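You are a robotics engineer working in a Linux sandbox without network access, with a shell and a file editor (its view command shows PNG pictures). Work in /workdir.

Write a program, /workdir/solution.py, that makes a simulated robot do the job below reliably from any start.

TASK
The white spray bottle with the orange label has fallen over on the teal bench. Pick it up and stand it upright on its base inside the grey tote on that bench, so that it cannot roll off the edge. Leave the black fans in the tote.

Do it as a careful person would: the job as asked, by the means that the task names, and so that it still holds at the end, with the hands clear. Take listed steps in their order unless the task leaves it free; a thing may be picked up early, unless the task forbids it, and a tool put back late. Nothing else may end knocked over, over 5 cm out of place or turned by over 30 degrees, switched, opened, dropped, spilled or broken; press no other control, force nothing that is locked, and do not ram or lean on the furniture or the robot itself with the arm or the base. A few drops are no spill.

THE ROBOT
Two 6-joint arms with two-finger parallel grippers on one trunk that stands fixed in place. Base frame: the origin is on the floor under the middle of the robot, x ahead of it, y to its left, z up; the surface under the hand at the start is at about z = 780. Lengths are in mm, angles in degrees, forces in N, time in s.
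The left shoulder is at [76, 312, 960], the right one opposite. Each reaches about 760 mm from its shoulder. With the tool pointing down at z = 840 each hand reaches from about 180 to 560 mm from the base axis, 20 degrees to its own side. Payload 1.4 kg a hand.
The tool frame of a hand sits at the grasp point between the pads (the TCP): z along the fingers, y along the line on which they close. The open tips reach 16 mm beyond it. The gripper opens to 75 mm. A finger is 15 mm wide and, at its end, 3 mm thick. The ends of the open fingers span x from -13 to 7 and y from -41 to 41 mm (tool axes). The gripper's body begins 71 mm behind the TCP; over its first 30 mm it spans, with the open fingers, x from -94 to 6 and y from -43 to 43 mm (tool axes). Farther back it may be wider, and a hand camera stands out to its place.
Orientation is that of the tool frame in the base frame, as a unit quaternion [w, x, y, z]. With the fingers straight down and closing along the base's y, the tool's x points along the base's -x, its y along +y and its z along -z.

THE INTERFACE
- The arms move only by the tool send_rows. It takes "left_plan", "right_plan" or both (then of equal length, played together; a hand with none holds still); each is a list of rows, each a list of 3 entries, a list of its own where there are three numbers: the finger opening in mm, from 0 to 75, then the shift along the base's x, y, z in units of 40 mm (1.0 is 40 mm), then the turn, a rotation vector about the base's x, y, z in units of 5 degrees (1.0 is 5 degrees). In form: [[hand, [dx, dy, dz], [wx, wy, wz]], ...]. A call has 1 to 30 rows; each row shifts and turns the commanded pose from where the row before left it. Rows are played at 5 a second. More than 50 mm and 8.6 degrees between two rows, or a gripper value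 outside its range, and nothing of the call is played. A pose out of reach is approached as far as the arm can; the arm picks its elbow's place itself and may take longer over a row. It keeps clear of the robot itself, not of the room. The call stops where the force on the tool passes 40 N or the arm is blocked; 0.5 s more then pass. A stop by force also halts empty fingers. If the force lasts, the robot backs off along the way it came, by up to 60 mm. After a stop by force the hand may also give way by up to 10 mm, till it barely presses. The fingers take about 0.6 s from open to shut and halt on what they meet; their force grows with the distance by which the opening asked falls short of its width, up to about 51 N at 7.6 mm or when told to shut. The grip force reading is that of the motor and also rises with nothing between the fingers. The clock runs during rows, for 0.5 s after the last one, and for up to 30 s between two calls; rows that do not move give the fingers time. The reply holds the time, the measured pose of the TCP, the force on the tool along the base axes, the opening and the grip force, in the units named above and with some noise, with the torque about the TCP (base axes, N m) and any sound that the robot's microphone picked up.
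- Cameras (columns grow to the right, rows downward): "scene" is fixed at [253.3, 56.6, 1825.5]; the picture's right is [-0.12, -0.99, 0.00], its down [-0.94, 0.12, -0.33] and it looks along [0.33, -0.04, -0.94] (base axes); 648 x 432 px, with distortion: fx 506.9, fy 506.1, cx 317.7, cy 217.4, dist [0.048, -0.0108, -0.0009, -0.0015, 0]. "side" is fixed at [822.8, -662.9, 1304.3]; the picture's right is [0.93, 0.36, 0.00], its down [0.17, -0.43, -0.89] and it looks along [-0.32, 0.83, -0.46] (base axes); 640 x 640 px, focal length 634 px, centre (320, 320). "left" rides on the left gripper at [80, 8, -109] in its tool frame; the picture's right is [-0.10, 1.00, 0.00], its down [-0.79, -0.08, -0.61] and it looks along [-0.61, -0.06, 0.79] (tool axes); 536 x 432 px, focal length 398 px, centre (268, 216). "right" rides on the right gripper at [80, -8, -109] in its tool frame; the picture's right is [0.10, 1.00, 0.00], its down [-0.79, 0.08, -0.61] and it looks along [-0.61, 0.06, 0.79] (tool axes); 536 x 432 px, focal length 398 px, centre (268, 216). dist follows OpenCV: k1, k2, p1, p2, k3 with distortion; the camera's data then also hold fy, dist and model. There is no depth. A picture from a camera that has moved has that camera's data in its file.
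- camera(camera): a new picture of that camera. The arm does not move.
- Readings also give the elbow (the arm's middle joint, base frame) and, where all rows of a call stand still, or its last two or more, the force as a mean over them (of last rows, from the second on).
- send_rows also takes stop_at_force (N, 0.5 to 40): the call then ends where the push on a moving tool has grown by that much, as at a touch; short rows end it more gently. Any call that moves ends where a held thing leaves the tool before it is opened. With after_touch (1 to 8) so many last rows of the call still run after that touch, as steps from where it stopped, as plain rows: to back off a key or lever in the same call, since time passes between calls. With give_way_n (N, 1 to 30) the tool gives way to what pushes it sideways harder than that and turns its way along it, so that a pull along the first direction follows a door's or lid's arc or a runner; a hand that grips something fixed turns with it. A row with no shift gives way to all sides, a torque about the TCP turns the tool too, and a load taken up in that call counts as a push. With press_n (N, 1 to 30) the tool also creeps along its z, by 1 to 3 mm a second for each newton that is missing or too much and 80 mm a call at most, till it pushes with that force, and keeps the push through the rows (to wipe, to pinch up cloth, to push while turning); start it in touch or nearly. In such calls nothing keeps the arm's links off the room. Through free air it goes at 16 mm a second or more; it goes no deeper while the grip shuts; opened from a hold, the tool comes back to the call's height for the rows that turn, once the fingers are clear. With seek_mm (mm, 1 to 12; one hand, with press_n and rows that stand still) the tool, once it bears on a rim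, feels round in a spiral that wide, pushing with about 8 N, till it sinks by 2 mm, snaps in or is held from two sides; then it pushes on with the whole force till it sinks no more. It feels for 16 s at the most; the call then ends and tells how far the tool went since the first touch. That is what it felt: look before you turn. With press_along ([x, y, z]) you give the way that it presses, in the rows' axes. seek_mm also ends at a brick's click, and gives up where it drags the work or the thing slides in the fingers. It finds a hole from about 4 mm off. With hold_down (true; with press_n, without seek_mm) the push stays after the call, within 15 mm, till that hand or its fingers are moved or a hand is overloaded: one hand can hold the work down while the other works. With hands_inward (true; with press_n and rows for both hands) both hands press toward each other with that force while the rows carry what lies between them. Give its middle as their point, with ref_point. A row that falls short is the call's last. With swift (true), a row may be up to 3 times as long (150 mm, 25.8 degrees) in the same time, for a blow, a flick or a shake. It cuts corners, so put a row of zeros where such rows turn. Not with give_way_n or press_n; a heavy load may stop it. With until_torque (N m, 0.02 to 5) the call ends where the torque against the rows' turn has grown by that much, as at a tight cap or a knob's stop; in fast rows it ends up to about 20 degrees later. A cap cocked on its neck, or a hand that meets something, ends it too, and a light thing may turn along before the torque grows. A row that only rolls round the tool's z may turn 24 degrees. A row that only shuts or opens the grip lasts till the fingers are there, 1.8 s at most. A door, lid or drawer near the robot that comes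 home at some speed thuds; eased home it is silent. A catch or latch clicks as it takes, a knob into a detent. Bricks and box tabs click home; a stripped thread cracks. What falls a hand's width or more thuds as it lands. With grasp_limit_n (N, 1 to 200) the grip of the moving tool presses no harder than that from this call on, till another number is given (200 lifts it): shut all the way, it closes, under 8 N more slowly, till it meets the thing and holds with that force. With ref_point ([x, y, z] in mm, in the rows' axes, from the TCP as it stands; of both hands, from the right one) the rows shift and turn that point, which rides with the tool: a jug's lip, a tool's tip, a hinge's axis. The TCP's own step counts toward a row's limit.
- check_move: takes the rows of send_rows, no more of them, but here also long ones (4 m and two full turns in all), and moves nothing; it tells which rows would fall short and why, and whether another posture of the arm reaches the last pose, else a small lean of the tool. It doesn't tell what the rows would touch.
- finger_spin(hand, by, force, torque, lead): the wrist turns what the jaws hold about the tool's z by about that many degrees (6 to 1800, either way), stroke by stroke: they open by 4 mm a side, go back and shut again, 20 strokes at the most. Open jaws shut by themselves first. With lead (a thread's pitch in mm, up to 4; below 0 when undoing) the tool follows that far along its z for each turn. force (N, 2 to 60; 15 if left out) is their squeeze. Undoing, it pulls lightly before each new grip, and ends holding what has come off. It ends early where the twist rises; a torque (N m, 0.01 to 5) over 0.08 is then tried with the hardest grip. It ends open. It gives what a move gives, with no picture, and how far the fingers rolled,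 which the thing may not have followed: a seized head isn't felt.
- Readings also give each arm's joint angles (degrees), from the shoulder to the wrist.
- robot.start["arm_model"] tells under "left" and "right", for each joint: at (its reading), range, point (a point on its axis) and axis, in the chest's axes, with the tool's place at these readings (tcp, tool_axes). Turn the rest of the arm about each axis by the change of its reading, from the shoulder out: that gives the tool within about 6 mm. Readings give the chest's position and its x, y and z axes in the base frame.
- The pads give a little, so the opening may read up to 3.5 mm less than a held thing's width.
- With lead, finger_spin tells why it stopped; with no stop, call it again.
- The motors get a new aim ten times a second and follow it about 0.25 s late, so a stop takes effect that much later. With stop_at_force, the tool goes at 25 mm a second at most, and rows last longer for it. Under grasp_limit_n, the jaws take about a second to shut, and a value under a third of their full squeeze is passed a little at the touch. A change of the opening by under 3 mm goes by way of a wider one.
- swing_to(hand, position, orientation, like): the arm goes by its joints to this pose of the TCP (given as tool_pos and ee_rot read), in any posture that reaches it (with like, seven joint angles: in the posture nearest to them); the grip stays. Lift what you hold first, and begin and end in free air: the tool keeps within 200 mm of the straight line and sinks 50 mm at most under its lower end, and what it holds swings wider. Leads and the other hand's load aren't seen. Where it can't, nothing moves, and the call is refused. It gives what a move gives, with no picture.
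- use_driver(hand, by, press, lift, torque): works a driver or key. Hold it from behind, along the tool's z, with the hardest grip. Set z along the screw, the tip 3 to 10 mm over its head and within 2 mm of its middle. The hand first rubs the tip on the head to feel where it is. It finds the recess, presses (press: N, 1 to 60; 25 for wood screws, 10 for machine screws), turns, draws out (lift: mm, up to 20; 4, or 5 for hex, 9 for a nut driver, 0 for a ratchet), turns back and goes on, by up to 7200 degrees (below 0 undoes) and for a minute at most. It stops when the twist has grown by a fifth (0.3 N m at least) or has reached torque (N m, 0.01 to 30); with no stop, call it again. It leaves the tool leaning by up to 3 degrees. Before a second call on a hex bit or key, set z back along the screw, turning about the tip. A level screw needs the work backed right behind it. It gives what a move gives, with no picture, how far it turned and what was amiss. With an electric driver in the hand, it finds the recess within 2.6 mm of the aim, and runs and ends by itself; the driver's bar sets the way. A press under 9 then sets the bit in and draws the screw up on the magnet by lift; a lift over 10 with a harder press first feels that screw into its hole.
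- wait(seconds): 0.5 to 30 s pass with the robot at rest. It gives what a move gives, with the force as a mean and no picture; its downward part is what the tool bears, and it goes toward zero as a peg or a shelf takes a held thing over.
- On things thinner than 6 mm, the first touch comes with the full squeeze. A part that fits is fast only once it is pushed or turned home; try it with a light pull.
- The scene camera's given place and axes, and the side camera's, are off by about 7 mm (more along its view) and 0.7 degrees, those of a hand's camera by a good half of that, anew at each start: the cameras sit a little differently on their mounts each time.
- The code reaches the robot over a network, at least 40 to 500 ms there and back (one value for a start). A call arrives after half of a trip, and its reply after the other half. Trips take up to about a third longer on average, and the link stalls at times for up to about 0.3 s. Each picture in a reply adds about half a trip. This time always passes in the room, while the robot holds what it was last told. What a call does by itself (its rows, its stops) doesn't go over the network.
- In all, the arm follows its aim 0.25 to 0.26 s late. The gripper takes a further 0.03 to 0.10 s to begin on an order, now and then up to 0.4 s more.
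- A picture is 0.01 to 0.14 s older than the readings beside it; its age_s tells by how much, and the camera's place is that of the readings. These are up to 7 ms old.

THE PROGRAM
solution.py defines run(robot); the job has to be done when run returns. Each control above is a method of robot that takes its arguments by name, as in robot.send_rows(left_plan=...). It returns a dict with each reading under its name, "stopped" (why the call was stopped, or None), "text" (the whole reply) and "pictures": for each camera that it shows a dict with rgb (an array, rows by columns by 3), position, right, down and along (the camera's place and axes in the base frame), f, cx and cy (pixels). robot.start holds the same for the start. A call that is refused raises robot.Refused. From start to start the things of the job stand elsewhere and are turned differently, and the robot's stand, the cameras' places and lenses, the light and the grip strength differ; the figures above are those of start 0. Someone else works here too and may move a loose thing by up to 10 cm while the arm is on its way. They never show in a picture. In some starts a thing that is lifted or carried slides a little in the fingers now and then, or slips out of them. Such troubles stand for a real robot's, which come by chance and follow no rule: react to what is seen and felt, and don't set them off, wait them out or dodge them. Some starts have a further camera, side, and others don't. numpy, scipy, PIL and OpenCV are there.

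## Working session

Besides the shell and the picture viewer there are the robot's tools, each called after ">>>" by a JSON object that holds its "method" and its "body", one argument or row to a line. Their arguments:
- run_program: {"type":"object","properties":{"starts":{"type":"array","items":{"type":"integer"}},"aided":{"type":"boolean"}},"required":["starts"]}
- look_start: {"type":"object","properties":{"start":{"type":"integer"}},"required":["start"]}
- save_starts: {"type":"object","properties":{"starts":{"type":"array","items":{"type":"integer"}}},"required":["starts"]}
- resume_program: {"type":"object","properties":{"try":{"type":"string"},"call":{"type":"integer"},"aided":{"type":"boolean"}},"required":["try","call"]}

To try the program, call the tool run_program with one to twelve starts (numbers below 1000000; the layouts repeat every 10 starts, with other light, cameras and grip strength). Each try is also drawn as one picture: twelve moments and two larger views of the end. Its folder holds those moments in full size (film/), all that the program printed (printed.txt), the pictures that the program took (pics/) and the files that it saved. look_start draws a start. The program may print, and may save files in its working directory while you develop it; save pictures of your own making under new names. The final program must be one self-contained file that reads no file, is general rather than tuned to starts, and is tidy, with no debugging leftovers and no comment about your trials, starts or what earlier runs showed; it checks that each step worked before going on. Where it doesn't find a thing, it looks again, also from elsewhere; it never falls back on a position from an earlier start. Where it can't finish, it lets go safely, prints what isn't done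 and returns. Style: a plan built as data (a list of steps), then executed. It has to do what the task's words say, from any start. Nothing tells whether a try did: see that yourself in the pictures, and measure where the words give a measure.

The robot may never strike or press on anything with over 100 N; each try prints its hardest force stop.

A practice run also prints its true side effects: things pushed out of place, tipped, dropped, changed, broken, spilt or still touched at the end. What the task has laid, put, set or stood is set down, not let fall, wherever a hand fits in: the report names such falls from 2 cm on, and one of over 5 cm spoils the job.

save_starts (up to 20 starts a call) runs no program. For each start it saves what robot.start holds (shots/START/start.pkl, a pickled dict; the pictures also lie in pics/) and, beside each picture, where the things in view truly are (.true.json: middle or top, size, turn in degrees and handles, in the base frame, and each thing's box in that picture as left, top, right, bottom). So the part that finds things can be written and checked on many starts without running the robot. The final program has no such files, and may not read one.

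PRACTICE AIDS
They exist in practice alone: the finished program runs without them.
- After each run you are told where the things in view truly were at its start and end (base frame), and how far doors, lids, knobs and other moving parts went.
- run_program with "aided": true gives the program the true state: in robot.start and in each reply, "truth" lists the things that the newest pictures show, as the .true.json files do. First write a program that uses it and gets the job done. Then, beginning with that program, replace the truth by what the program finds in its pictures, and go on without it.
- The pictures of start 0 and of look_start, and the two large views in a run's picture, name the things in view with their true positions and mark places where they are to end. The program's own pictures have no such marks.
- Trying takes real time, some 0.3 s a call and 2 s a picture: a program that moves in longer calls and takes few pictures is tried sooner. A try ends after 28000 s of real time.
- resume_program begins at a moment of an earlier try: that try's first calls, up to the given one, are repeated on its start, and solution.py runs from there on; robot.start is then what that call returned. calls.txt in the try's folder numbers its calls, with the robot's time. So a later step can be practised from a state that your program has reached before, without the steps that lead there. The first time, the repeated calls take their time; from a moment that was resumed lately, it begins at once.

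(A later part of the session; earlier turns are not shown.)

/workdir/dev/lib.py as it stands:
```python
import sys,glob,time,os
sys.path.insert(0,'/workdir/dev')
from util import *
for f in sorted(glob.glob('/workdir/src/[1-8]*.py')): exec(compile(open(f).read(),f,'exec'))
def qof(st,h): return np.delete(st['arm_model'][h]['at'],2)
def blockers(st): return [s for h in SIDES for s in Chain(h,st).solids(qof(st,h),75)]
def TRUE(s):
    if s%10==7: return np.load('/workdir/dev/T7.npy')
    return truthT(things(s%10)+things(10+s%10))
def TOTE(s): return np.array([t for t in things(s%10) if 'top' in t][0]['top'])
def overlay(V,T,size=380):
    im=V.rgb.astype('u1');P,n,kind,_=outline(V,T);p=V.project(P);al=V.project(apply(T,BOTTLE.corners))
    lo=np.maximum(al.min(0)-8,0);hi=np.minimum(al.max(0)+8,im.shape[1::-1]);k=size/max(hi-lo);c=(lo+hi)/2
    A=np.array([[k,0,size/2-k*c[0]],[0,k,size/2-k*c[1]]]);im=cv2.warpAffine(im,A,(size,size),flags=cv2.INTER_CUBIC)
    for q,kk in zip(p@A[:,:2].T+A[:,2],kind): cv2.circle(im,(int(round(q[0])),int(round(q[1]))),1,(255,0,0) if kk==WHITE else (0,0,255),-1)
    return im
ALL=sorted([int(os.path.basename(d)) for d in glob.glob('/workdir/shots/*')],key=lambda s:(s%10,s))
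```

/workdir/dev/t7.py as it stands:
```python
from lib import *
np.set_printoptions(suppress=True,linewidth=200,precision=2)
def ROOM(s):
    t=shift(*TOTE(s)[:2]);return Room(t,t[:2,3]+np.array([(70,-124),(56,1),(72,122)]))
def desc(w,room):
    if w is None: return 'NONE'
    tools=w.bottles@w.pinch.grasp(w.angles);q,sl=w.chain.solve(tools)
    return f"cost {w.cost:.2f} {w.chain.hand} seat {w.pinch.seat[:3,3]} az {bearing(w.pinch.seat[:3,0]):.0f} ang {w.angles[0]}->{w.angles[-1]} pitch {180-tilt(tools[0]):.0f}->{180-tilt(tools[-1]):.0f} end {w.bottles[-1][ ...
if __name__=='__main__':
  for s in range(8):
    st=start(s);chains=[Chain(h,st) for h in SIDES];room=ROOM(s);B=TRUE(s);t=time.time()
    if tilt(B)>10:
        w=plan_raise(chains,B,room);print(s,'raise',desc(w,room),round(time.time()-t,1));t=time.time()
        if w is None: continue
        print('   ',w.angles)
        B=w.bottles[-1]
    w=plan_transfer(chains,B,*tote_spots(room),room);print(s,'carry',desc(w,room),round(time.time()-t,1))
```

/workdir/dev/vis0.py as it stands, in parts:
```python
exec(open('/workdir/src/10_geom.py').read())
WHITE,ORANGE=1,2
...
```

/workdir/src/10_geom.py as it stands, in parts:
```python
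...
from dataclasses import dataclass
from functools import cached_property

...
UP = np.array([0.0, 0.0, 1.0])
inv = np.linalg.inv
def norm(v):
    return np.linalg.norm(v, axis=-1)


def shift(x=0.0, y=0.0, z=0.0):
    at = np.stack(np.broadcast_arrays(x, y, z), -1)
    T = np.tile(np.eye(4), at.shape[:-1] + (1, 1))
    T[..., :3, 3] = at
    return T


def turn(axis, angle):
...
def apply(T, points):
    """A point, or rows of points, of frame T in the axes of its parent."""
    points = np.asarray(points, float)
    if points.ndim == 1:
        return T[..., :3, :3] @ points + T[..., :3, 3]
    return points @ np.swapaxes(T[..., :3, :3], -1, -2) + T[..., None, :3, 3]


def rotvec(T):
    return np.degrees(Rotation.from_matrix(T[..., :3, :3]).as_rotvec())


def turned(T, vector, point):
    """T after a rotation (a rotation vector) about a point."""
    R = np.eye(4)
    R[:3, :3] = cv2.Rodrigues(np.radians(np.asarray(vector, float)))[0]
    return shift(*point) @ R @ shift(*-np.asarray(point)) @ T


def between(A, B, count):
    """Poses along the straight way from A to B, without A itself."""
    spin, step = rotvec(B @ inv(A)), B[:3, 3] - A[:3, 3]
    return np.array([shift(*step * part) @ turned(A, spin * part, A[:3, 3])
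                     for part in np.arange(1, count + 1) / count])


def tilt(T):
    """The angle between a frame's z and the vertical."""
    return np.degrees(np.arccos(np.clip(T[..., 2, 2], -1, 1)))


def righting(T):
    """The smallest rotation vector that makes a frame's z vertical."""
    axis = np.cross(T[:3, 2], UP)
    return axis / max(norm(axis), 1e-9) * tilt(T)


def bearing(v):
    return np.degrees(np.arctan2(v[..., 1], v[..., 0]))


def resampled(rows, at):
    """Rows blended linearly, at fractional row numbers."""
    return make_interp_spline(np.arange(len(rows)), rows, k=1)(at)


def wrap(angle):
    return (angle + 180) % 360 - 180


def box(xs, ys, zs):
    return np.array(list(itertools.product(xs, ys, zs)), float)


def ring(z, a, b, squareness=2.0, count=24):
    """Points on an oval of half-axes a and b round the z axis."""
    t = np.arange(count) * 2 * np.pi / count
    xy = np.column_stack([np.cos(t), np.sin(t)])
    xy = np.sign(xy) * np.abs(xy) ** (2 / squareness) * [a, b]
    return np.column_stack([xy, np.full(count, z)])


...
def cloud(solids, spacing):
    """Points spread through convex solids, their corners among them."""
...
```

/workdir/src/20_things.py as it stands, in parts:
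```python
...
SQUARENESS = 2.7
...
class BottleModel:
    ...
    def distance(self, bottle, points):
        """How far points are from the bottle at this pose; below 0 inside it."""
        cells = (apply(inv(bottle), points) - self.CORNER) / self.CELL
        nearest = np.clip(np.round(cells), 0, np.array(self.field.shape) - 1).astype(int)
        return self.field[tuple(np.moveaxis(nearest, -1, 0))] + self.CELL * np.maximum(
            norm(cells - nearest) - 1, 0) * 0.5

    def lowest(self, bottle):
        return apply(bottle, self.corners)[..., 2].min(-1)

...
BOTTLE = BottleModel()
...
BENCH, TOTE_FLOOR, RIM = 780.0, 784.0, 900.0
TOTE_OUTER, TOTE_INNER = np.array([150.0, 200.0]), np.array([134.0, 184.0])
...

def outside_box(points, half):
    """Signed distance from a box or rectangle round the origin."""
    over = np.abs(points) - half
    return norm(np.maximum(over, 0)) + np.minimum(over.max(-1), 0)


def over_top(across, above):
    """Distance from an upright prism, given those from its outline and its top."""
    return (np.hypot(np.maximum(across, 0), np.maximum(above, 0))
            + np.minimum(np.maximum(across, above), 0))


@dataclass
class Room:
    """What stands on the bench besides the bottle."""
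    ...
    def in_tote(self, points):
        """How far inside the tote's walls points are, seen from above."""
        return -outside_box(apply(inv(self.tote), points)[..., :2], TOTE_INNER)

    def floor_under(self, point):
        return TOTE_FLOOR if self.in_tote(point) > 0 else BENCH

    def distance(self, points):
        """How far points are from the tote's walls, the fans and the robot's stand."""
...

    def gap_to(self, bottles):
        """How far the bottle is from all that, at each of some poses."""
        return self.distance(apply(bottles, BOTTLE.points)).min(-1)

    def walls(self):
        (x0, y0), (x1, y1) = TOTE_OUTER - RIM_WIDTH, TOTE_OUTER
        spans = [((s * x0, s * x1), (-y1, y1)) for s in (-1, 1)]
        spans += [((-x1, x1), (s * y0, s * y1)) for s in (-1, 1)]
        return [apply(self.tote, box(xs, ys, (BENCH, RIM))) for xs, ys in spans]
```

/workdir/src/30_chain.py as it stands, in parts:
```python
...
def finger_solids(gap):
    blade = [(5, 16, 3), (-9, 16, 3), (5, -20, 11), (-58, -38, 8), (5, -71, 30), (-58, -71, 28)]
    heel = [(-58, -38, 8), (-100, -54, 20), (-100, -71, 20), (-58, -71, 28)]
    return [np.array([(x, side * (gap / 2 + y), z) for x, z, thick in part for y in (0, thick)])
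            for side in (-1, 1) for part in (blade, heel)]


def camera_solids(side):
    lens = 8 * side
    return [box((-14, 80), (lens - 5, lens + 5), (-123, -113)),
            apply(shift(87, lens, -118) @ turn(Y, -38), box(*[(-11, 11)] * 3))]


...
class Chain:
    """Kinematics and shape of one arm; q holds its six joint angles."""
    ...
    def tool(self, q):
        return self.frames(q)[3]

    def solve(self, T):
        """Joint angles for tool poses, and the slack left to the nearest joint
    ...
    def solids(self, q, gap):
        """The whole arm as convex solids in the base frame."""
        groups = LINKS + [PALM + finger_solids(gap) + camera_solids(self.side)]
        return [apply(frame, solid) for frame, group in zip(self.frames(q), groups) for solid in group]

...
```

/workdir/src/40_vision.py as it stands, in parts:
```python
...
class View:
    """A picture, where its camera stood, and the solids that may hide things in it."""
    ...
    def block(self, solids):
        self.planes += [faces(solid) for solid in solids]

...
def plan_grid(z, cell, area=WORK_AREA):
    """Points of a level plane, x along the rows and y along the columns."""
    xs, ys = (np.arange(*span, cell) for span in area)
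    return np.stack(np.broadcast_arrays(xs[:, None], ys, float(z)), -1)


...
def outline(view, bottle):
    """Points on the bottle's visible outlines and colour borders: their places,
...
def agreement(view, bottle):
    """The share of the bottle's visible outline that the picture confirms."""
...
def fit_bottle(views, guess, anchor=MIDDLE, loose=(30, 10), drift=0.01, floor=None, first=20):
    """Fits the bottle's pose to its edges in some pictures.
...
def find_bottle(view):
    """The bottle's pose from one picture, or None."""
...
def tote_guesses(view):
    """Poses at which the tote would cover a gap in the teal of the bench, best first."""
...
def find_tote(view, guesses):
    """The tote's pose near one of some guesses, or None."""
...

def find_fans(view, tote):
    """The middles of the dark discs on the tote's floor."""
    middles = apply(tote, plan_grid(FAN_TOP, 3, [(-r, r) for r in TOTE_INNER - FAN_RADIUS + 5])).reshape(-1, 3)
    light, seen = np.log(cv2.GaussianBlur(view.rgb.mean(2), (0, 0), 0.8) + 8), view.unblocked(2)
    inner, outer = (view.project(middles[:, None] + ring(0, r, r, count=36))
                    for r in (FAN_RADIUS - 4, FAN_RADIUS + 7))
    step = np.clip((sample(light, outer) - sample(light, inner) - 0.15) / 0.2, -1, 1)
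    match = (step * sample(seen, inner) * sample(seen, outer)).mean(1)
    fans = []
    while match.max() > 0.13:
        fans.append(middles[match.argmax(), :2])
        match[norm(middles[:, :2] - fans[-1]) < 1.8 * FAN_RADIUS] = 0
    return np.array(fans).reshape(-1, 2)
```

View /tmp/m.png

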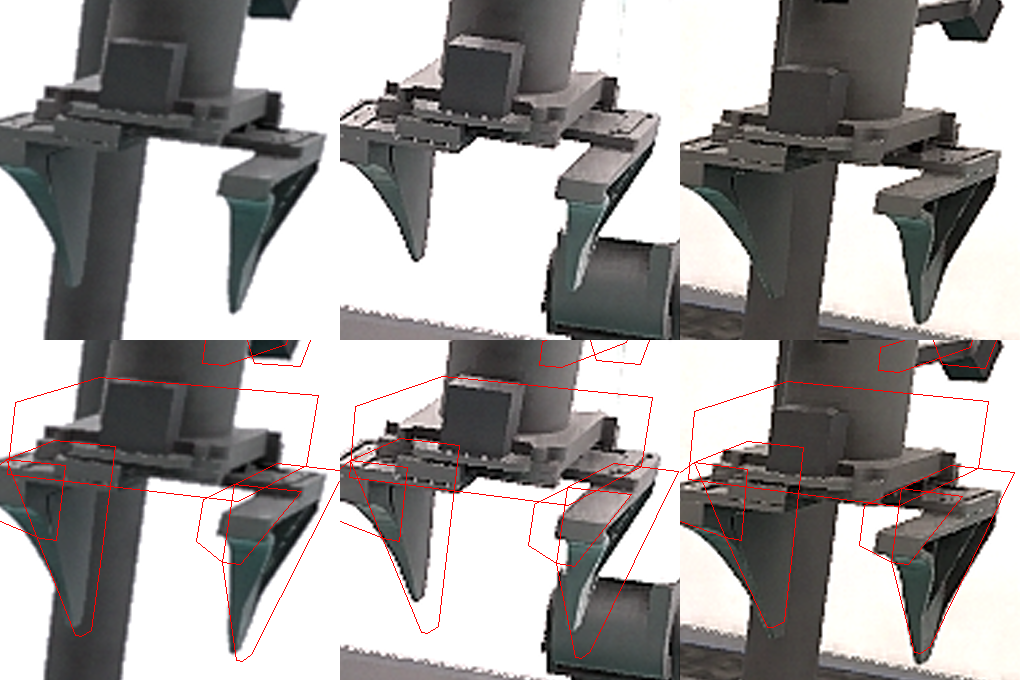

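```bash
cd /workdir; cat > src/50_planning.py <<'E'
# ------------------------------------------------------------------ planning

STANDOFF = 110.0  # how far from the grasp the hand's straight approach begins
ANGLES = np.arange(40, 321, 2.5)
TUCKED = (-10.0, 80.0, 70.0, 90.0, 0.0)  # all joints but the first, with the hand high and near


@dataclass(eq=False)
class Pinch:
    """A place for the pads. They close along the y of `seat`, a pose in the
    bottle's frame, and the hand can be set at any angle about that line:
    90 or 270 is square to the bottle, 180 from over its head."""
    seat: np.ndarray
    width: float
    opening: float
    depth: float  # how far beyond the TCP the seat lies
    force: float  # the squeeze under which the bottle still swivels between the pads
    cost: float

    def grasp(self, angle, back=0.0):
        """The tool's pose in the bottle's frame, at the grasp or some way back from it."""
        way = turn(Y, np.clip(angle, 90, 270))
        return self.seat @ way @ shift(z=-back) @ inv(way) @ turn(Y, angle) @ shift(z=-self.depth)

    @cached_property
    def leeway(self):
        """For each of ANGLES, the room that the bottle leaves to the hand."""
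        def gap(solids, spacing, backs):
            points = cloud(solids, spacing)
            return np.min([BOTTLE.distance(np.eye(4), apply(self.grasp(ANGLES, back), points)).min(-1)
                           for back in backs], 0)

        body = gap(PALM[:1] + camera_solids(1) + camera_solids(-1), 12, (0, 40))
        fingers = gap(finger_solids(self.opening), 9, (0, 20, 45))
        pads = gap(finger_solids(self.width + 5), 7, (0,))
        return np.where((pads > 0) & (fingers > 0), np.minimum(body, fingers + 8), -np.inf)


def all_pinches():
    """The pads go on the head's flat sides, else round the neck or on the taper under it."""
    head = [Pinch(shift(-2, 0, z) @ turn(Z, azimuth), 24, OPEN, 3, 20, cost)
            for z, cost in ((248, 0.0), (255, 0.1)) for azimuth in (0, 180)]
    neck = [Pinch(shift(z=z) @ turn(Z, azimuth), width, opening, depth, 28, cost)
            for z, width, opening, depth, cost in (
                (192, 28, 54, 2, 0.6), (182, 33, 56, 7, 1.2), (172, 45, 60, 8, 1.6),
                (165, 52, 64, 8, 1.8), (158, 59, 70, 8, 2.0))
            for azimuth in range(0, 360, 15)]
    return head + neck


@dataclass
class Way:
    """A way to move the bottle: its poses, and the hand's angle on it at each."""
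    cost: float = np.inf
    chain: Chain = None
    pinch: Pinch = None
    bottles: np.ndarray = None
    angles: np.ndarray = None


def risk(gap):
    """The cost of passing something this closely; the models are a little oversize."""
    return np.where(gap > -4, np.exp(-np.maximum(gap, -4) / 10), np.inf)


def reach_leeway(slack):
    return np.where(slack > 0, slack + 4, -np.inf)


def arm_leeway(chain, tools, gap, room):
    """For tool poses, the lesser of the arm's slack and its distance from the room."""
    q, slack = chain.solve(tools)
    leeway, reached = reach_leeway(slack), slack > 0
    leeway[reached] = np.minimum(leeway[reached], room.headroom(chain.points(q[reached], gap)).min(-1))
    return leeway


def approach_leeway(chain, pinch, angles, bottle, room):
    """The same for the straight way of the open hand to or from a grasp."""
    tools = np.array([bottle @ pinch.grasp(angles, back) for back in np.linspace(0, STANDOFF, 4)])
    return arm_leeway(chain, tools, pinch.opening, room).min(0)


def stays_clear(bottles, room):
    """Whether the bottle's way keeps off the room, apart from where it began."""
    gaps = room.gap_to(bottles)
    return gaps.min() > min(gaps[0], 10) - 3


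def tote_spots(room):
    """Upright poses on the tote's floor, and the cost of each."""
    x, y, yaw = box(*(np.arange(-r, r + 1, 8) for r in TOTE_INNER - 38), range(0, 360, 15)).T
    spots = room.tote @ shift(x, y, TOTE_FLOOR) @ turn(Z, yaw)
    gaps = room.distance(apply(spots, ring(12, 52.5, 29, SQUARENESS, 16))).min(-1)
    return spots[gaps > 8], 3 * risk(gaps[gaps > 8])


def bench_spots(room, bottle):
    """Upright poses on the bench between the robot and the tote, the nearest first."""
    x, y, yaw = box((-280, -340), (-130, 0, 130), (-30, 30)).T
    spots = shift(*room.tote[:2, 3]) @ shift(x, y, BENCH) @ turn(Z, yaw)
    spots = spots[room.gap_to(spots) > 30]
    return spots[np.argsort(norm(spots[:, :3, 3] - bottle[:3, 3]))]


def at_level(bottle, z):
    return shift(z=z - bottle[2, 3]) @ bottle


def hovering(chain, spots, level, lean):
    """The bottle over some spots, its head leaning toward the shoulder to spare the arm's reach."""
    heading = bearing(spots[:, :3, 3] - chain.foot)
    leaning = turn(Z, heading) @ turn(Y, -lean) @ turn(Z, bearing(spots[:, :3, 0]) - heading)
    return shift(spots[:, 0, 3], spots[:, 1, 3], level) @ leaning


def plan_carry(chain, pinch, angle, bottle, spots, costs, room):
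    """The best way to one of some spots with a given grasp. The bottle's poses in it
    are four: at the start, lifted, over the spot and on it."""
    best, grasp = Way(), pinch.grasp(angle)
    spin = np.abs(wrap(bearing(spots[:, :3, 0]) - bearing(bottle[:3, 0])))
    costs = costs + spin / 600 + norm(spots[:, :3, 3] - bottle[:3, 3]) / 3000
    reach = reach_leeway(chain.solve(spots @ grasp)[1])
    spots, costs, reach = spots[reach > 0], costs[reach > 0], reach[reach > 0]
    crossing = (room.in_tote(spots[:, :3, 3]) > 0) != (room.in_tote(bottle[:3, 3]) > 0)
    for level, lean, extra in ((TOTE_FLOOR + 45, 0, np.where(crossing, np.inf, 0)), (RIM + 40, 0, 0.02),
                               (RIM + 45, 7, 0.1), (RIM + 30, 11, 0.4)):
        overs, fixed = hovering(chain, spots, level, lean), costs + extra
        hopes = fixed + risk(np.minimum(reach, reach_leeway(chain.solve(overs @ grasp)[1])))
        for i in np.argsort(hopes)[:60:5]:
            if hopes[i] >= best.cost:
                break
            stations = np.array([bottle, at_level(bottle, level), overs[i], spots[i]])
            bottles = np.concatenate([bottle[None]] + [between(*leg, 6) for leg in itertools.pairwise(stations)])
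            cost = fixed[i] + risk(min(arm_leeway(chain, bottles[1:] @ grasp, pinch.width, room).min(),
                                       approach_leeway(chain, pinch, angle, spots[i], room)))
            if cost < best.cost and stays_clear(bottles, room):
                best = Way(cost, chain, pinch, stations, np.full(4, angle))
    return best


def plan_transfer(chains, pinches, bottle, spots, costs, room):
    """The best way to take the standing bottle to one of some spots."""
    options = [(pinch.cost + risk(leeway) + abs(angle - 110) / 400, pinch, angle)
               for pinch in pinches if pinch.width < 30
               for angle, leeway in zip(ANGLES[::4], pinch.leeway[::4])]
    best, least = Way(), costs.min(initial=np.inf)
    for (cost, pinch, angle), chain in itertools.product(sorted(options, key=lambda o: o[0]), chains):
        if cost + least >= best.cost:
            break
        cost += risk(approach_leeway(chain, pinch, angle, bottle, room))
        if cost + least < best.cost:
            way = plan_carry(chain, pinch, angle, bottle, spots, costs + cost, room)
            best = way if way.cost < best.cost else best
    return best


def raising(bottle, room, drag, spin, count=16):
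    """The bottle's poses as it is tipped up about the edge of its base, drawn a
    little toward its head at first and swung round the vertical."""
    rim = apply(bottle, ring(0, 50, 27, SQUARENESS))
    edge = rim[rim[:, 2] < rim[:, 2].min() + 2].mean(0)
    ahead = bottle[:2, 2] / max(norm(bottle[:2, 2]), 1e-6)
    parts = np.linspace(0, 1, count)
    bottles = np.array([shift(*ahead * drag * min(1, 2.5 * part))
                        @ turned(turned(bottle, righting(bottle) * part, edge), UP * spin * part, edge)
                        for part in parts])
    rise = room.floor_under(bottles[-1, :3, 3]) - BOTTLE.lowest(bottles)
    return shift(z=rise - rise[0] * (1 - parts)) @ bottles


def cheapest_columns(costs):
    """The cheapest way down a table's rows that drifts slowly across its columns."""
    jumps = np.abs(np.subtract.outer(*[np.arange(costs.shape[1])] * 2))
    toll = np.where(jumps <= 7, 0.0005 * jumps ** 2, np.inf)
    total, origins = costs[0], []
    for row in costs[1:]:
        origins.append((total + toll).argmin(1))
        total = (total + toll).min(1) + row
    columns = [total.argmin()]
    for origin in reversed(origins):
        columns.insert(0, origin[columns[0]])
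    return total.min(), np.array(columns)


def plan_swivel(chain, pinch, bottles, room, limit):
    """The hand's best angle on the bottle at each of its poses, if that can cost under a limit."""
    def table(leeway):
        costs = (risk(leeway) + risk(pinch.leeway)) / 8
        costs[0] += risk(pinch.leeway)
        return costs

    tools = bottles[:, None] @ pinch.grasp(ANGLES)
    leeway = reach_leeway(chain.solve(tools)[1])
    if cheapest_columns(table(leeway))[0] >= limit:
        return np.inf, None
    usable = np.isfinite(table(leeway))
    leeway[usable] = arm_leeway(chain, tools[usable], pinch.width, room)
    costs = table(leeway)
    for end in (0, -1):
        costs[end, usable[end]] += risk(approach_leeway(chain, pinch, ANGLES[usable[end]], bottles[end], room))
    cost, columns = cheapest_columns(costs)
    return cost, ANGLES[columns]


def plan_raise(chains, pinches, bottle, room):
    """The best way to stand a lying or leaning bottle up about where it is."""
    level = [pinch for pinch in pinches if abs((bottle @ pinch.seat)[2, 1]) < 0.27]
    options = []
    for drag, spin in itertools.product((0, 35, 70, 105), range(-120, 121, 30)):
        bottles = raising(bottle, room, drag, spin)
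        if stays_clear(bottles, room):
            cost = drag / 400 + abs(spin) / 100 + 2 * risk(room.gap_to(bottles[-1]) / 1.5)
            options += [(cost + pinch.cost + abs((bottle @ pinch.seat)[2, 1]), pinch, bottles) for pinch in level]
    best = Way()
    for (cost, pinch, bottles), chain in itertools.product(sorted(options, key=lambda o: o[0]), chains):
        if cost >= best.cost:
            break
        rest, angles = plan_swivel(chain, pinch, bottles, room, best.cost - cost)
        if cost + rest < best.cost:
            best = Way(cost + rest, chain, pinch, bottles, angles)
    return best


def plan_travel(chain, start, goal, gap, distance):
    """The roomiest of a few ways between two postures, as joint angles."""
    def vias(q):
        higher, slack = chain.solve(shift(z=120) @ chain.tool(q))
        tucked = np.array([q[0], *TUCKED])
        return [[], [tucked]] + ([[higher], [higher, tucked]] if slack > 5 else [])

    def cost(way):
        legs = [np.linspace(a, b, int(np.abs(b - a).max() / 3) + 2) for a, b in itertools.pairwise(way)]
        gaps = distance(chain.points(np.concatenate(legs), gap)).min(-1)
        return np.sum(np.exp(-gaps / 20) + 0.004 + 100 * (gaps < min(gaps[0], gaps[-1], 20) - 3))

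    return min((np.array([start, *first, *last[::-1], goal])
                for first, last in itertools.product(vias(start), vias(goal))), key=cost)


E
python3 - <<'E'
s=open('/workdir/src/20_things.py').read()
s=s.replace('''    def gap_to(self''','''    def headroom(self, points):
        """The same, with the bench counted in."""
        return np.minimum(self.distance(points), points[..., 2] - BENCH)

    def gap_to(self''')
s=s.replace('''    over = np.abs(points) - half
    return norm(np.maximum(over, 0)) + np.minimum(over.max(-1), 0)
''','''    overs = [np.abs(points[..., i]) - extent for i, extent in enumerate(half)]
    return reduce(beyond, overs)
''')
a=s.index("def over_top");b=s.index("@dataclass\nclass Room")
s=s[:a]+s[b:]
s=s.replace('''def outside_box''','''def beyond(a, b):
    """Signed distance from a shape, given those along two directions square to each other."""
    return np.sqrt(np.maximum(a, 0) ** 2 + np.maximum(b, 0) ** 2) + np.minimum(np.maximum(a, b), 0)


def outside_box''').replace("over_top(","beyond(")
open('/workdir/src/20_things.py','w').write(s)
s=open('/workdir/src/10_geom.py').read()
s=s.replace("import cached_property","import cached_property, reduce").replace("    return np.linalg.norm(v, axis=-1)","    return np.sqrt(np.einsum(\"...i,...i\", v, v))")
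open('/workdir/src/10_geom.py','w').write(s)
s=open('/workdir/dev/t7.py').read()
s=s.replace("if w is None","if w.chain is None").replace("plan_raise(chains,","plan_raise(chains,P,").replace("plan_transfer(chains,","plan_transfer(chains,P,").replace("if __name__","P=all_pinches()\nif __name__")
open('/workdir/dev/t7.py','w').write(s)
E
cd dev; time python3 t7.py
```

```text
0 carry cost 0.57 left seat [ -2.   0. 248.] az 0 ang 90.0->90.0 pitch 90->90 end [715.  86. 784.] yaw -30 top 945 gap 36 slack 39 lee 30 4.5
1 raise cost 0.75 left seat [ -2.   0. 248.] az 0 ang 252.5->132.5 pitch 17->48 end [453. 205. 780.] yaw -6 top 833 gap 74 slack 29 lee 18 1.1
    [252.5 247.5 237.5 227.5 215.  205.  195.  185.  177.5 170.  162.5 155.  150.  142.5 137.5 132.5]
1 carry cost 0.59 left seat [ -2.   0. 248.] az 0 ang 100.0->100.0 pitch 80->80 end [682. 129. 784.] yaw -30 top 945 gap 36 slack 31 lee 35 0.9
2 carry cost 0.52 left seat [ -2.   0. 248.] az 0 ang 100.0->100.0 pitch 80->80 end [697. 136. 784.] yaw -30 top 945 gap 36 slack 45 lee 49 2.6
3 carry cost 0.54 left seat [ -2.   0. 248.] az 0 ang 100.0->100.0 pitch 80->80 end [682.  30. 784.] yaw -30 top 945 gap 36 slack 35 lee 39 1.3
4 raise cost 0.74 left seat [ -2.   0. 255.] az 0 ang 257.5->127.5 pitch 13->52 end [465. 198. 780.] yaw -6 top 833 gap 62 slack 34 lee 28 0.7
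    [257.5 247.5 237.5 227.5 215.  205.  195.  185.  177.5 170.  162.5 155.  147.5 140.  132.5 127.5]
4 carry cost 0.52 left seat [ -2.   0. 248.] az 0 ang 100.0->100.0 pitch 80->80 end [682. 198. 784.] yaw -15 top 940 gap 34 slack 26 lee 30 0.9
5 carry cost 0.68 left seat [ -2.   0. 248.] az 0 ang 90.0->90.0 pitch 90->90 end [724.   4. 784.] yaw -15 top 945 gap 27 slack 21 lee 25 2.1
6 raise cost 0.70 left seat [ -2.   0. 255.] az 0 ang 257.5->130.0 pitch 13->50 end [510. 200. 780.] yaw -6 top 833 gap 67 slack 41 lee 28 1.2
    [257.5 247.5 237.5 227.5 217.5 207.5 197.5 187.5 180.  172.5 165.  157.5 150.  142.5 135.  130. ]
6 carry cost 0.58 left seat [ -2.   0. 248.] az 0 ang 100.0->100.0 pitch 80->80 end [732. 231. 784.] yaw -15 top 945 gap 32 slack 35 lee 39 1.3
7 raise cost 5.34 left seat [  0.   0. 158.] az 90 ang 52.5->107.5 pitch 64->72 end [619. 168. 784.] yaw -86 top 809 gap 14 slack 5 lee 1 5.4
    [ 52.5  57.5  62.5  70.   75.   82.5  87.5  92.5  97.5 102.5 105.  107.5 107.5 107.5 107.5 107.5]
7 carry NONE 0.4
real	0m51.360s
user	0m24.457s
sys	0m26.364s
```

```bash
cd /workdir; cat > src/60_arm.py <<'E'
# --------------------------------------------------------------- arm control

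BRISK, GENTLE, SLOW = (38.0, 7.0), (17.0, 3.0), (9.0, 2.0)  # top speeds, mm and degrees a row
MOST_ROWS = 30
FULL_GRIP = 200.0


class Setback(Exception):
    """A step did not work, so the job has to be looked at afresh."""


def strides(poses):
    """The shifts and rotation vectors from each pose to the next."""
    return np.diff(poses[:, :3, 3], axis=0), rotvec(poses[1:] @ inv(poses[:-1]))


class Arm:
    """Moves one arm, making up for how its soft joints yield to a load."""

    def __init__(self, robot, hand):
        self.robot, self.hand, self.chain = robot, hand, Chain(hand, robot.start)
        self.opening = OPEN
        self.load_place = np.zeros(3)
        self.yielded = np.zeros(6)
        self.trail = []  # postures and loads since the fingers shut
        self.readings = robot.start

    @property
    def read_pose(self):
        w, *xyz = self.readings[f"{self.hand}_ee_rot"]
        pose = shift(*self.readings[f"{self.hand}_tool_pos"])
        pose[:3, :3] = Rotation.from_quat([*xyz, w]).as_matrix()
        return pose

    @property
    def tool(self):
        return self.read_pose @ self.chain.skew

    @property
    def q(self):
        return self.chain.solve(self.tool)[0]

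    @property
    def gap(self):
        return self.readings[f"{self.hand}_finger_gap"]

    @property
    def holds(self):
        return self.opening == 0 and self.gap > 8

    def send(self, shifts, turns, **options):
        rows = [[self.opening, (a / 40).tolist(), (b / 5).tolist()] for a, b in zip(shifts, turns)]
        try:
            self.readings = self.robot.send_rows(**{f"{self.hand}_plan": rows}, **options)
        except self.robot.Refused as refusal:
            raise Setback(f"the move was refused: {refusal}") from refusal
        if self.readings["stopped"]:
            raise Setback(f"the move was stopped: {self.readings['stopped']}")
        if self.opening == 0 and not self.holds:
            raise Setback("there is nothing between the fingers")

    def fingers(self, opening, force=FULL_GRIP):
        self.opening, self.trail = float(opening), self.trail if opening == 0 else []
        self.send(*np.zeros((2, 4, 3)), grasp_limit_n=force)
        if opening and abs(self.gap - opening) > 6:
            raise Setback("the fingers did not open")

    def follow(self, path, pace, weights=0.0):
        """Goes through some postures, easing in and out; weights: the load at each."""
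        weights = np.broadcast_to(weights, len(path))
        yields = weights[:, None] * self.chain.sag(path, self.load_place)
        aims = np.clip(np.vstack([self.q - self.yielded, path - yields]), self.chain.low, self.chain.high)
        fine = np.linspace(0, len(path), 40 * len(path) + 1)
        shifts, turns = strides(self.chain.tool(resampled(aims, fine)))
        effort = np.cumsum([0, *np.maximum(norm(shifts) / pace[0], norm(turns) / pace[1]) + 1e-6])
        calls = int(1.6 * effort[-1] / (MOST_ROWS - 2)) + 1
        ease = (1 - np.cos(np.linspace(0, np.pi, int(1.6 * effort[-1] / calls) + 3))) / 2
        reached = len(path)
        try:
            for call in range(calls):
                at = np.interp((call + ease) * effort[-1] / calls, effort, fine)
                self.send(*strides(self.chain.tool(resampled(aims, at))))
        except Setback:
            reached = norm(path - self.q).argmin() + 1
            raise
        finally:
            self.yielded = yields[reached - 1] * self.holds
            self.trail += list(zip(path, weights))[:reached] * self.holds

    def through(self, tools, pace, weights=0.0):
        """Goes through some tool poses, or as near as the arm gets."""
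        path, slack = self.chain.solve(tools)
        if slack.min() < -15:
            raise Setback("the way is out of the arm's reach")
        self.follow(path, pace, weights)

    def straight(self, goal, pace, weight=0.0, within=np.inf):
        """Goes straight to a tool pose, and works off the lag till it is within some mm."""
        self.through(between(self.tool, goal, 8), pace, weight)
        for _ in range(3):
            (miss,), (twist,) = strides(np.array([self.tool, goal]))
            if max(norm(miss), 2 * norm(twist)) <= within:
                break
            self.through(goal[None], SLOW, weight)


E
cat > src/70_job.py <<'E'
# ------------------------------------------------------------------- the job

ROUNDS = 8
UPRIGHT = 7.0  # the bottle counts as standing up to this tilt
PARKED = (-35.0, *TUCKED)
LOOKOUTS = [  # the posture of both arms, and whether their cameras look as well
    (PARKED, False), ((-75.0, *TUCKED), False),
    ((10.0, -25.0, 85.0, 85.0, 90.0, 0.0), True), ((-25.0, -25.0, 85.0, 85.0, 90.0, 0.0), True)]


def settled(bottle, room):
    """A bottle at rest, put exactly upright on its base if it nearly is."""
    if tilt(bottle) > UPRIGHT:
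        return bottle
    return at_level(turned(bottle, righting(bottle), apply(bottle, MIDDLE)), room.floor_under(bottle[:3, 3]))


class Job:
    """What is known of the bottle and the tote, and the steps that act on it."""

    def __init__(self, robot):
        self.robot = robot
        self.arms = {hand: Arm(robot, hand) for hand in SIDES}
        self.offsets = {camera: np.zeros(3) for camera in ("scene", "side") if camera in robot.start["pictures"]}
        self.pinches = all_pinches()
        self.room = self.bottle = None
        self.overview = None  # the camera in which the tote was found
        self.way = self.arm = None  # the move in progress, and the arm that makes it

    # --- looking

    def view(self, camera):
        picture = self.robot.camera(camera=camera)["pictures"][camera]
        if camera in self.offsets:
            correction = shift(*self.offsets[camera])
            blockers = [solid for arm in self.arms.values() for solid in arm.chain.solids(arm.q, arm.gap)]
        else:
            arm = self.arms[camera]
            correction = arm.tool @ inv(arm.read_pose)
            blockers = [apply(arm.tool, solid) for solid in finger_solids(arm.gap)]
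        return View(picture, correction, blockers)

    def look_for_both(self, cameras):
        """Finds the tote and the bottle anew; tells whether both were seen."""
        room = bottle = None
        for camera in cameras:
            view = self.view(camera)
            tote = None if room else find_tote(view, tote_guesses(view))
            if tote is not None:
                self.overview, room = camera, Room(tote, [])
            view.block(room.walls() if room else [])
            bottle = find_bottle(view) if bottle is None else bottle
            if tote is not None:
                room.fans = find_fans(view, room, bottle)
            if room and bottle is not None:
                self.room, self.bottle = room, bottle
                self.refine(view, camera)
                return True
        self.room, self.bottle = room or self.room, bottle
        return False

    def refine(self, view, camera):
        """Puts the bottle down on what it rests on, along the camera's line of sight."""
        floor = self.room.floor_under(self.bottle[:3, 3])
        if abs(BOTTLE.lowest(self.bottle) - floor) < 40:
            self.bottle = fit_bottle([view], self.bottle, floor=floor, first=6)[0]
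        self.bottle = settled(self.bottle, self.room)

    def survey(self):
        if self.room is None:
            self.look_for_both(list(self.offsets))
        for posture, with_hands in LOOKOUTS:
            for arm in self.arms.values():
                self.travel(arm, np.array(posture))
            if self.look_for_both([*self.offsets, *(self.arms if with_hands else ())]):
                return
        raise Setback("the bottle and the tote were not both found")

    def sight(self, span, loose):
        """The bottle's pose as the working hand's camera shows it."""
        view = self.view(self.arm.hand)
        bottle, share = refind_bottle(view, self.bottle, self.way.pinch.seat[:3, 3], span, loose)
        if share < 0.35:
            raise Setback("the hand's camera does not show the bottle where it should be")
        return bottle

    def align_hand(self, seen, actual):
        """Learns the hand's skew from how the bottle, truly turned like `actual`,
        appears to the hand's camera; gives the bottle's pose under that skew."""
        tool = self.arm.tool
        true_tool = turned(tool, rotvec(actual @ inv(seen)), tool[:3, 3])
        self.arm.chain.skew = inv(self.arm.read_pose) @ true_tool
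        return true_tool @ inv(tool) @ seen

    def move_room(self, step):
        """Takes the camera that found the tote to be off by this much more."""
        if self.overview in self.offsets:
            self.offsets[self.overview] = self.offsets[self.overview] + step
        self.room = Room(shift(*step[:2]) @ self.room.tote, self.room.fans + step[:2])

    def observe(self):
        """Measures the held bottle's tilt, and the tote's place beside it, from outside."""
        views = {camera: self.view(camera) for camera in self.offsets}
        for view in views.values():
            view.block(self.room.walls())
        bottle, drifts = fit_bottle(list(views.values()), self.bottle, self.way.pinch.seat[:3, 3],
                                    loose=(1, 4), drift=10, first=16)
        shares = [agreement(view, shift(*-drift) @ bottle) for view, drift in zip(views.values(), drifts)]
        if max(shares) > 0.5:
            self.bottle = self.align_hand(self.bottle, bottle)
        for (camera, view), drift, share in zip(views.items(), drifts, shares):
            drift = drift * (share > 0.5)
            if camera == self.overview:
                self.move_room(drift)
                view.eye = view.eye + drift
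                self.track_tote(view)
            else:
                self.offsets[camera] = self.offsets[camera] + drift

    def track_tote(self, view):
        view.blockers += [apply(self.bottle, solid) for solid in BOTTLE.solids]
        tote = find_tote(view, [self.room.tote])
        tote = find_tote(view, tote_guesses(view)) if tote is None else tote
        if tote is not None:
            fans = np.column_stack([self.room.fans, np.zeros(len(self.room.fans))])
            self.room = Room(tote, apply(tote @ inv(self.room.tote), fans)[:, :2])

    # --- moving the empty hand

    def distance(self, points):
        """How far points are from everything; what is not yet found may stand anywhere."""
        if self.room is None or self.bottle is None:
            return points[..., 2] - BENCH - 270
        return np.minimum(self.room.headroom(points), BOTTLE.distance(self.bottle, points))

    def travel(self, arm, posture):
        if np.abs(arm.q - posture).max() > 4:
            arm.follow(plan_travel(arm.chain, arm.q, posture, arm.opening, self.distance)[1:], BRISK)
        if np.abs(arm.q - posture).max() > 8:
            raise Setback(f"the {arm.hand} arm did not get where it was sent")

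    def grasp_pose(self, back):
        return self.bottle @ self.way.pinch.grasp(self.way.angles[0], back)

    def go_near(self):
        """Takes the open hand to where its straight approach begins."""
        self.arm.fingers(self.way.pinch.opening)
        self.travel(self.arm, self.arm.chain.solve(self.grasp_pose(STANDOFF))[0])

    def check_unmoved(self):
        if self.overview in self.offsets:
            view = self.view(self.overview)
            view.block(self.room.walls())
            if len(outline(view, self.bottle)[0]) > 40 and agreement(view, self.bottle) < 0.4:
                raise Setback("the bottle is no longer where it was")

    def close_in(self):
        """Brings the pads to their seat in stages, guided by the hand's camera."""
        seat = self.way.pinch.seat[:3, 3]
        for stage, back in enumerate((50, 0, 0, 0, 0)):
            seen = self.align_hand(self.sight(*((12, 3) if stage else (40, 5))), self.bottle)
            step = apply(seen, seat) - apply(self.bottle, seat)
            if norm(step) > (20 if stage else 50):
                raise Setback("the bottle has moved")
            self.bottle = seen
            self.move_room(step)
            if stage > 1 and norm(self.grasp_pose(0)[:3, 3] - self.arm.tool[:3, 3]) < 1 + stage:
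                return
            self.arm.straight(self.grasp_pose(back), GENTLE, within=2.5 if stage else 6)

    def withdraw(self):
        """Takes the open hand straight back from the bottle, and upward where that has more room."""
        tool, angle = self.arm.tool, self.way.angles[-1]
        back = tool @ inv(self.way.pinch.grasp(angle)) @ self.way.pinch.grasp(angle, STANDOFF)
        ways = [between(tool, shift(z=rise) @ back, 8) for rise in (0, 15, 60, 120)]
        costs = [np.minimum(risk(arm_leeway(self.arm.chain, way, self.arm.opening, self.room)), 5).sum() + i / 3
                 for i, way in enumerate(ways)]
        self.arm.through(ways[np.argmin(costs)], GENTLE)

    # --- moving the bottle

    def pinch(self, force):
        self.arm.fingers(0, force)
        if not self.way.pinch.width * 0.6 < self.arm.gap < self.way.pinch.width + 7:
            raise Setback(f"the fingers shut on {self.arm.gap:.0f} mm, not on their seat")
        self.arm.trail.append((self.arm.q, 0.0))
        self.bottle = self.sight(8, 3)

    def bring(self, goal, pace, within=np.inf):
        """Moves the hanging bottle straight to a pose, and sees how it sits in the fingers."""
        grasp = inv(self.bottle) @ self.arm.tool
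        self.arm.load_place = apply(inv(grasp), BALANCE)
        self.arm.straight(goal @ grasp, pace, WEIGHT, within)
        self.bottle = self.arm.tool @ inv(grasp)
        self.bottle = self.sight(8, 2)

    def lift(self):
        """Takes the bottle's weight on the spot, and then lifts it to the carrying level."""
        self.arm.load_place = apply(inv(self.arm.tool) @ self.bottle, BALANCE)
        self.arm.follow(self.arm.q[None], GENTLE, 0.8 * WEIGHT)
        start = self.bottle
        for level in (start[2, 3] + 25, self.way.bottles[1][2, 3]):
            self.bring(at_level(start, level), GENTLE, within=8)
        self.observe()

    def choose_spot(self, spots):
        """Plans the rest of the way anew from what is known by now."""
        way = plan_carry(self.arm.chain, self.way.pinch, self.way.angles[0], self.bottle, *spots(self.room), self.room)
        if way.chain is None:
            raise Setback("no free spot can be reached with this grasp")
        self.way = way

    def carry_over(self):
        spot, over = (inv(self.room.tote) @ self.way.bottles[i] for i in (3, 2))
        for _ in range(3):
            self.bring(self.room.tote @ over, GENTLE, within=5)
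            self.observe()
            if norm((self.room.tote @ over - self.bottle)[:2, 3]) < 8:
                break
        else:
            raise Setback("the bottle does not come to hang over its spot")
        self.way.bottles[3] = self.room.tote @ spot

    def lower(self):
        """Lowers the bottle till it is just over its spot, and then hands its weight to the floor."""
        spot = self.way.bottles[3]
        self.bring(shift(z=32) @ spot, GENTLE, within=4)
        goal = shift(z=-2) @ spot @ inv(self.bottle) @ self.arm.tool
        grasp = inv(self.bottle) @ self.arm.tool
        self.arm.through(np.array([goal, goal]), SLOW, [WEIGHT, 0])
        self.bottle = self.arm.tool @ inv(grasp)

    def tip_up(self):
        """Raises the bottle's head while its base stays down and it swivels between the pads."""
        pinch, planned = self.way.pinch, self.way.bottles
        seat = pinch.seat[:3, 3]
        bottles = shift(*apply(self.bottle, seat) - apply(planned[0], seat)) @ planned
        parts = np.linspace(0, 1, len(bottles))
        bottles = shift(z=(planned[0, 2, 3] - bottles[0, 2, 3]) * parts) @ bottles
        weights = WEIGHT * BALANCE[2] / seat[2] * np.clip(1.5 - 2 * parts, 0, 1)
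        self.arm.load_place = np.array([0, 0, pinch.depth])
        tools = bottles @ pinch.grasp(self.way.angles)
        self.arm.through(tools[1:], GENTLE, weights[1:])
        self.bottle = self.arm.tool @ inv(pinch.grasp(self.way.angles[-1]))

    def steady(self):
        """Makes sure that the held bottle stands on its base, moving its head over it if not."""
        for _ in range(4):
            self.bottle = self.sight(16, 8)
            self.observe()
            base = self.bottle[:3, 3]
            height = BOTTLE.lowest(self.bottle) - self.room.floor_under(base)
            if tilt(self.bottle) < 3.5 and height < 12:
                return
            goal = at_level(turned(self.bottle, righting(self.bottle), base), self.room.floor_under(base) - 2)
            grasp = inv(self.bottle) @ self.arm.tool
            self.arm.straight(goal @ grasp, SLOW)
            self.bottle = self.arm.tool @ inv(grasp)
        if tilt(self.bottle) > UPRIGHT or height > 12:
            raise Setback("the bottle does not come to stand on its base")

    def release(self):
        self.arm.fingers(self.way.pinch.opening)

    def back_off(self):
        """Ends a move that went wrong: what is still held goes back to where it was taken."""
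        if self.arm.holds and len(self.arm.trail) > 1:
            path, weights = map(np.array, zip(*self.arm.trail[::-1]))
            self.arm.follow(path, GENTLE, weights)
        self.release()
        self.withdraw()

    # --- the plan

    def is_done(self):
        return (tilt(self.bottle) < UPRIGHT and self.room.in_tote(self.bottle[:3, 3]) > 15
                and self.room.gap_to(self.bottle) > -10)

    def plan(self):
        """Chooses the next move from what was seen, and gives it as a list of steps."""
        chains = [arm.chain for arm in self.arms.values()]
        if tilt(self.bottle) > UPRIGHT:
            self.way = plan_raise(chains, self.pinches, self.bottle, self.room)
            middle = lambda: [("pinch the bottle lightly", self.pinch, self.way.pinch.force),
                              ("tip it up", self.tip_up)]
        else:
            spots = tote_spots
            self.way = plan_transfer(chains, self.pinches, self.bottle, *spots(self.room), self.room)
            middle = lambda: [("pinch the bottle", self.pinch, FULL_GRIP),
                              ("lift it", self.lift),
                              ("choose its spot", self.choose_spot, spots),
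                              ("carry it over the spot", self.carry_over),
                              ("lower it", self.lower)]
        if self.way.chain is None:
            raise Setback("no arm has a clear way to move the bottle")
        self.arm = self.arms[self.way.chain.hand]
        return [("go near the bottle", self.go_near),
                ("check that it is still there", self.check_unmoved),
                ("close in on it", self.close_in),
                *middle(),
                ("check that it stands", self.steady),
                ("let go of it", self.release),
                ("take the hand away", self.withdraw)]


def run(robot):
    job = Job(robot)
    for _ in range(ROUNDS):
        job.arm = None
        try:
            job.survey()
            if job.is_done():
                print("Done: the bottle stands upright in the tote.")
                return
            for what, action, *arguments in job.plan():
                print(f"Step: {what}")
                action(*arguments)
        except Setback as setback:
            print(f"Setback: {setback}")
            if job.arm:
                job.back_off()
    print("Not done: the bottle does not stand in the tote.")
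E
python3 - <<'E'
s=open('/workdir/src/40_vision.py').read()
a=s.index('def find_fans');b=s.index("    light, seen = np.log")
s=s[:a]+'''def find_fans(view, room, bottle):
    """The middles of the dark discs on the tote's floor."""
    view.blockers += room.walls() + ([] if bottle is None else [apply(bottle, solid) for solid in BOTTLE.solids])
    middles = apply(room.tote, plan_grid(FAN_TOP, 3, [(-r, r) for r in TOTE_INNER - FAN_RADIUS + 5])).reshape(-1, 3)
'''+s[b:]
open('/workdir/src/40_vision.py','w').write(s)
E
cat > dev/hook.py <<'E'

# ======== DEV HOOK ========
import pickle,time as _time
np.set_printoptions(suppress=True,linewidth=220,precision=1)
LOG=[];MOVES=[];TRUTH_STEPS=True
def _truthT(T):
    b=[t for t in T if t['name']=='spray bottle'];t=[t for t in T if 'trigger' in t['name']]
    if not b: return None
    c=np.array(b[0]['centre'])
    if not t: return c
    t=t[0];y=-np.array(t['axis']);y/=norm(y)
    v=np.array(t['pivot'])-c;v-=y*(v@y);v/=norm(v)
    a=np.arctan2(32,113);z=v*np.cos(a)+np.cross(y,v)*np.sin(a)
    B=np.eye(4);B[:3,:3]=np.column_stack([np.cross(y,z),y,z]);B[:3,3]=c-135*z+3.5*B[:3,0];return B
def _d(B): return 'None' if B is None else f"{B[:3,3].round()} up {(B[:3,2]*57.3).round()} yaw {bearing(B[:3,0]):.0f}"
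class _Spy:
    def __init__(s,r): s._r=r;s.start=r.start;s.Refused=r.Refused;s.truth=None
    def __getattr__(s,k): return getattr(s._r,k)
    def camera(s,camera):
        r=s._r.camera(camera=camera);s.truth=r.get('truth');return r
def _cmp(j,B):
    T=_truthT(j.robot.truth or [])
    if T is None or B is None: return ''
    if T.ndim==1: return f" | mid err {(apply(B,[-3.5,0,135])-T).round()}"
    return f" | err head {(apply(B,[0,0,248])-apply(T,[0,0,248])).round()} base {(B-T)[:3,3].round()} rot {rotvec(B@inv(T))} true tilt {tilt(T):.1f}"
_view=Job.view
def view(j,camera):
    v=_view(j,camera)
    LOG.append(dict(camera=camera,picture=v.lens,eye=v.eye.copy(),axes=v.axes.copy(),blockers=list(v.blockers),guess=j.bottle,truth=j.robot.truth,step=j._step if hasattr(j,'_step') else '',
        seat=j.way.pinch.seat[:3,3] if j.way and j.way.pinch else None,tool=j.arm.tool if j.arm else None,gap=j.arm.gap if j.arm else None,room=None if j.room is None else (j.room.tote,j.room.fans)))
    return v
Job.view=view
_refind=refind_bottle
def refind_bottle(v,g,anchor,span,loose):
    B,a=_refind(v,g,anchor,span,loose);LOG[-1].update(fit=B,share=a,span=span,loose=loose)
    H=inv(B)@JOB.arm.tool
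    print(f"     sight a={a:.2f} moved {(apply(B,anchor)-apply(g,anchor))} {rotvec(B@inv(g))} tcp_b {H[:3,3]} z_b {(H[:3,2]*57.3)}{_cmp(JOB,B)}");return B,a
Job_init=Job.__init__
def init(j,r):
    global JOB;JOB=j;Job_init(j,r)
Job.__init__=init
def _wrap(name):
    f=getattr(Job,name)
    def g(j,*a,**k):
        t=_time.time()
        if name in STEPS: j._step=name
        out=f(j,*a,**k)
        if name=='look_for_both': print(f"   look {out} {j.overview} tote {None if j.room is None else (j.room.tote[:2,3].round(),round(float(bearing(j.room.tote[:3,0])),1),j.room.fans.round().tolist())} bottle {_d(j.bottle)}{_cmp(j,j.bottle)} {_time.time()-t:.0f}s")
        elif name=='observe':
            LOG[-1].update(fit=j.bottle)
            print(f"     observe {_d(j.bottle)} skew {rotvec(j.arm.chain.skew)} offs {[o.round().tolist() for o in j.offsets.values()]} tote {j.room.tote[:2,3].round()}{_cmp(j,j.bottle)}")
        elif name in('plan','choose_spot'):
            w=j.way;print(f"   way {w.cost:.2f} {w.chain.hand} seat {w.pinch.seat[:3,3]} az {bearing(w.pinch.seat[:3,0]):.0f} ang {w.angles[0]}->{w.angles[-1]} end {_d(w.bottles[-1])} top {w.bottles[:,2,3].max():.0f} lean {tilt(w.bottles[-2]):.0f} {_time.time()-t:.0f}s")
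        elif name=='close_in': print(f"     skew {rotvec(j.arm.chain.skew)} offs {[o.round().tolist() for o in j.offsets.values()]} miss {(j.arm.tool-j.grasp_pose(0))[:3,3]}")
        return out
    setattr(Job,name,g)
STEPS=['survey','go_near','check_unmoved','close_in','pinch','lift','carry_over','lower','tip_up','steady','release','withdraw']
for _n in ['look_for_both','observe','plan','choose_spot']+STEPS:
    if hasattr(Job,_n): _wrap(_n)
_follow=Arm.follow
def follow(a,path,pace,weights=0.0):
    try: _follow(a,path,pace,weights)
    finally:
        G=a.chain.tool(path[-1]);w=np.broadcast_to(weights,len(path))[-1]
        print(f"     move {a.hand[0]} t={a.readings['t']} n={len(path)} w={w:.1f} at {a.tool[:3,3].round()} err {(a.tool-G)[:3,3]} {rotvec(a.tool@inv(G))} dq {a.q-path[-1]} gap {a.gap} F {a.readings[a.hand+'_wrist_force']}")
Arm.follow=follow
_fingers=Arm.fingers
def fingers(a,*p,**k):
    try: _fingers(a,*p,**k)
    finally: print(f"     fingers {p} gap {a.gap} force {a.readings[a.hand+'_grasp_force']} at {a.tool[:3,3].round()}")
Arm.fingers=fingers
_run=run
def run(robot):
    try: _run(_Spy(robot))
    finally: pickle.dump(LOG,open('log.pkl','wb'))
E
cat > dev/build.sh <<'E'
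#!/bin/bash
cd /workdir
if [ "$1" = final ]; then cat src/[1-8]*.py > solution.py; else cat src/[1-8]*.py dev/hook.py $2 > solution.py; fi
python3 -c "import ast;ast.parse(open('solution.py').read())" && wc -l solution.py
E
chmod +x dev/build.sh; dev/build.sh
```

```text
1440 solution.py
```

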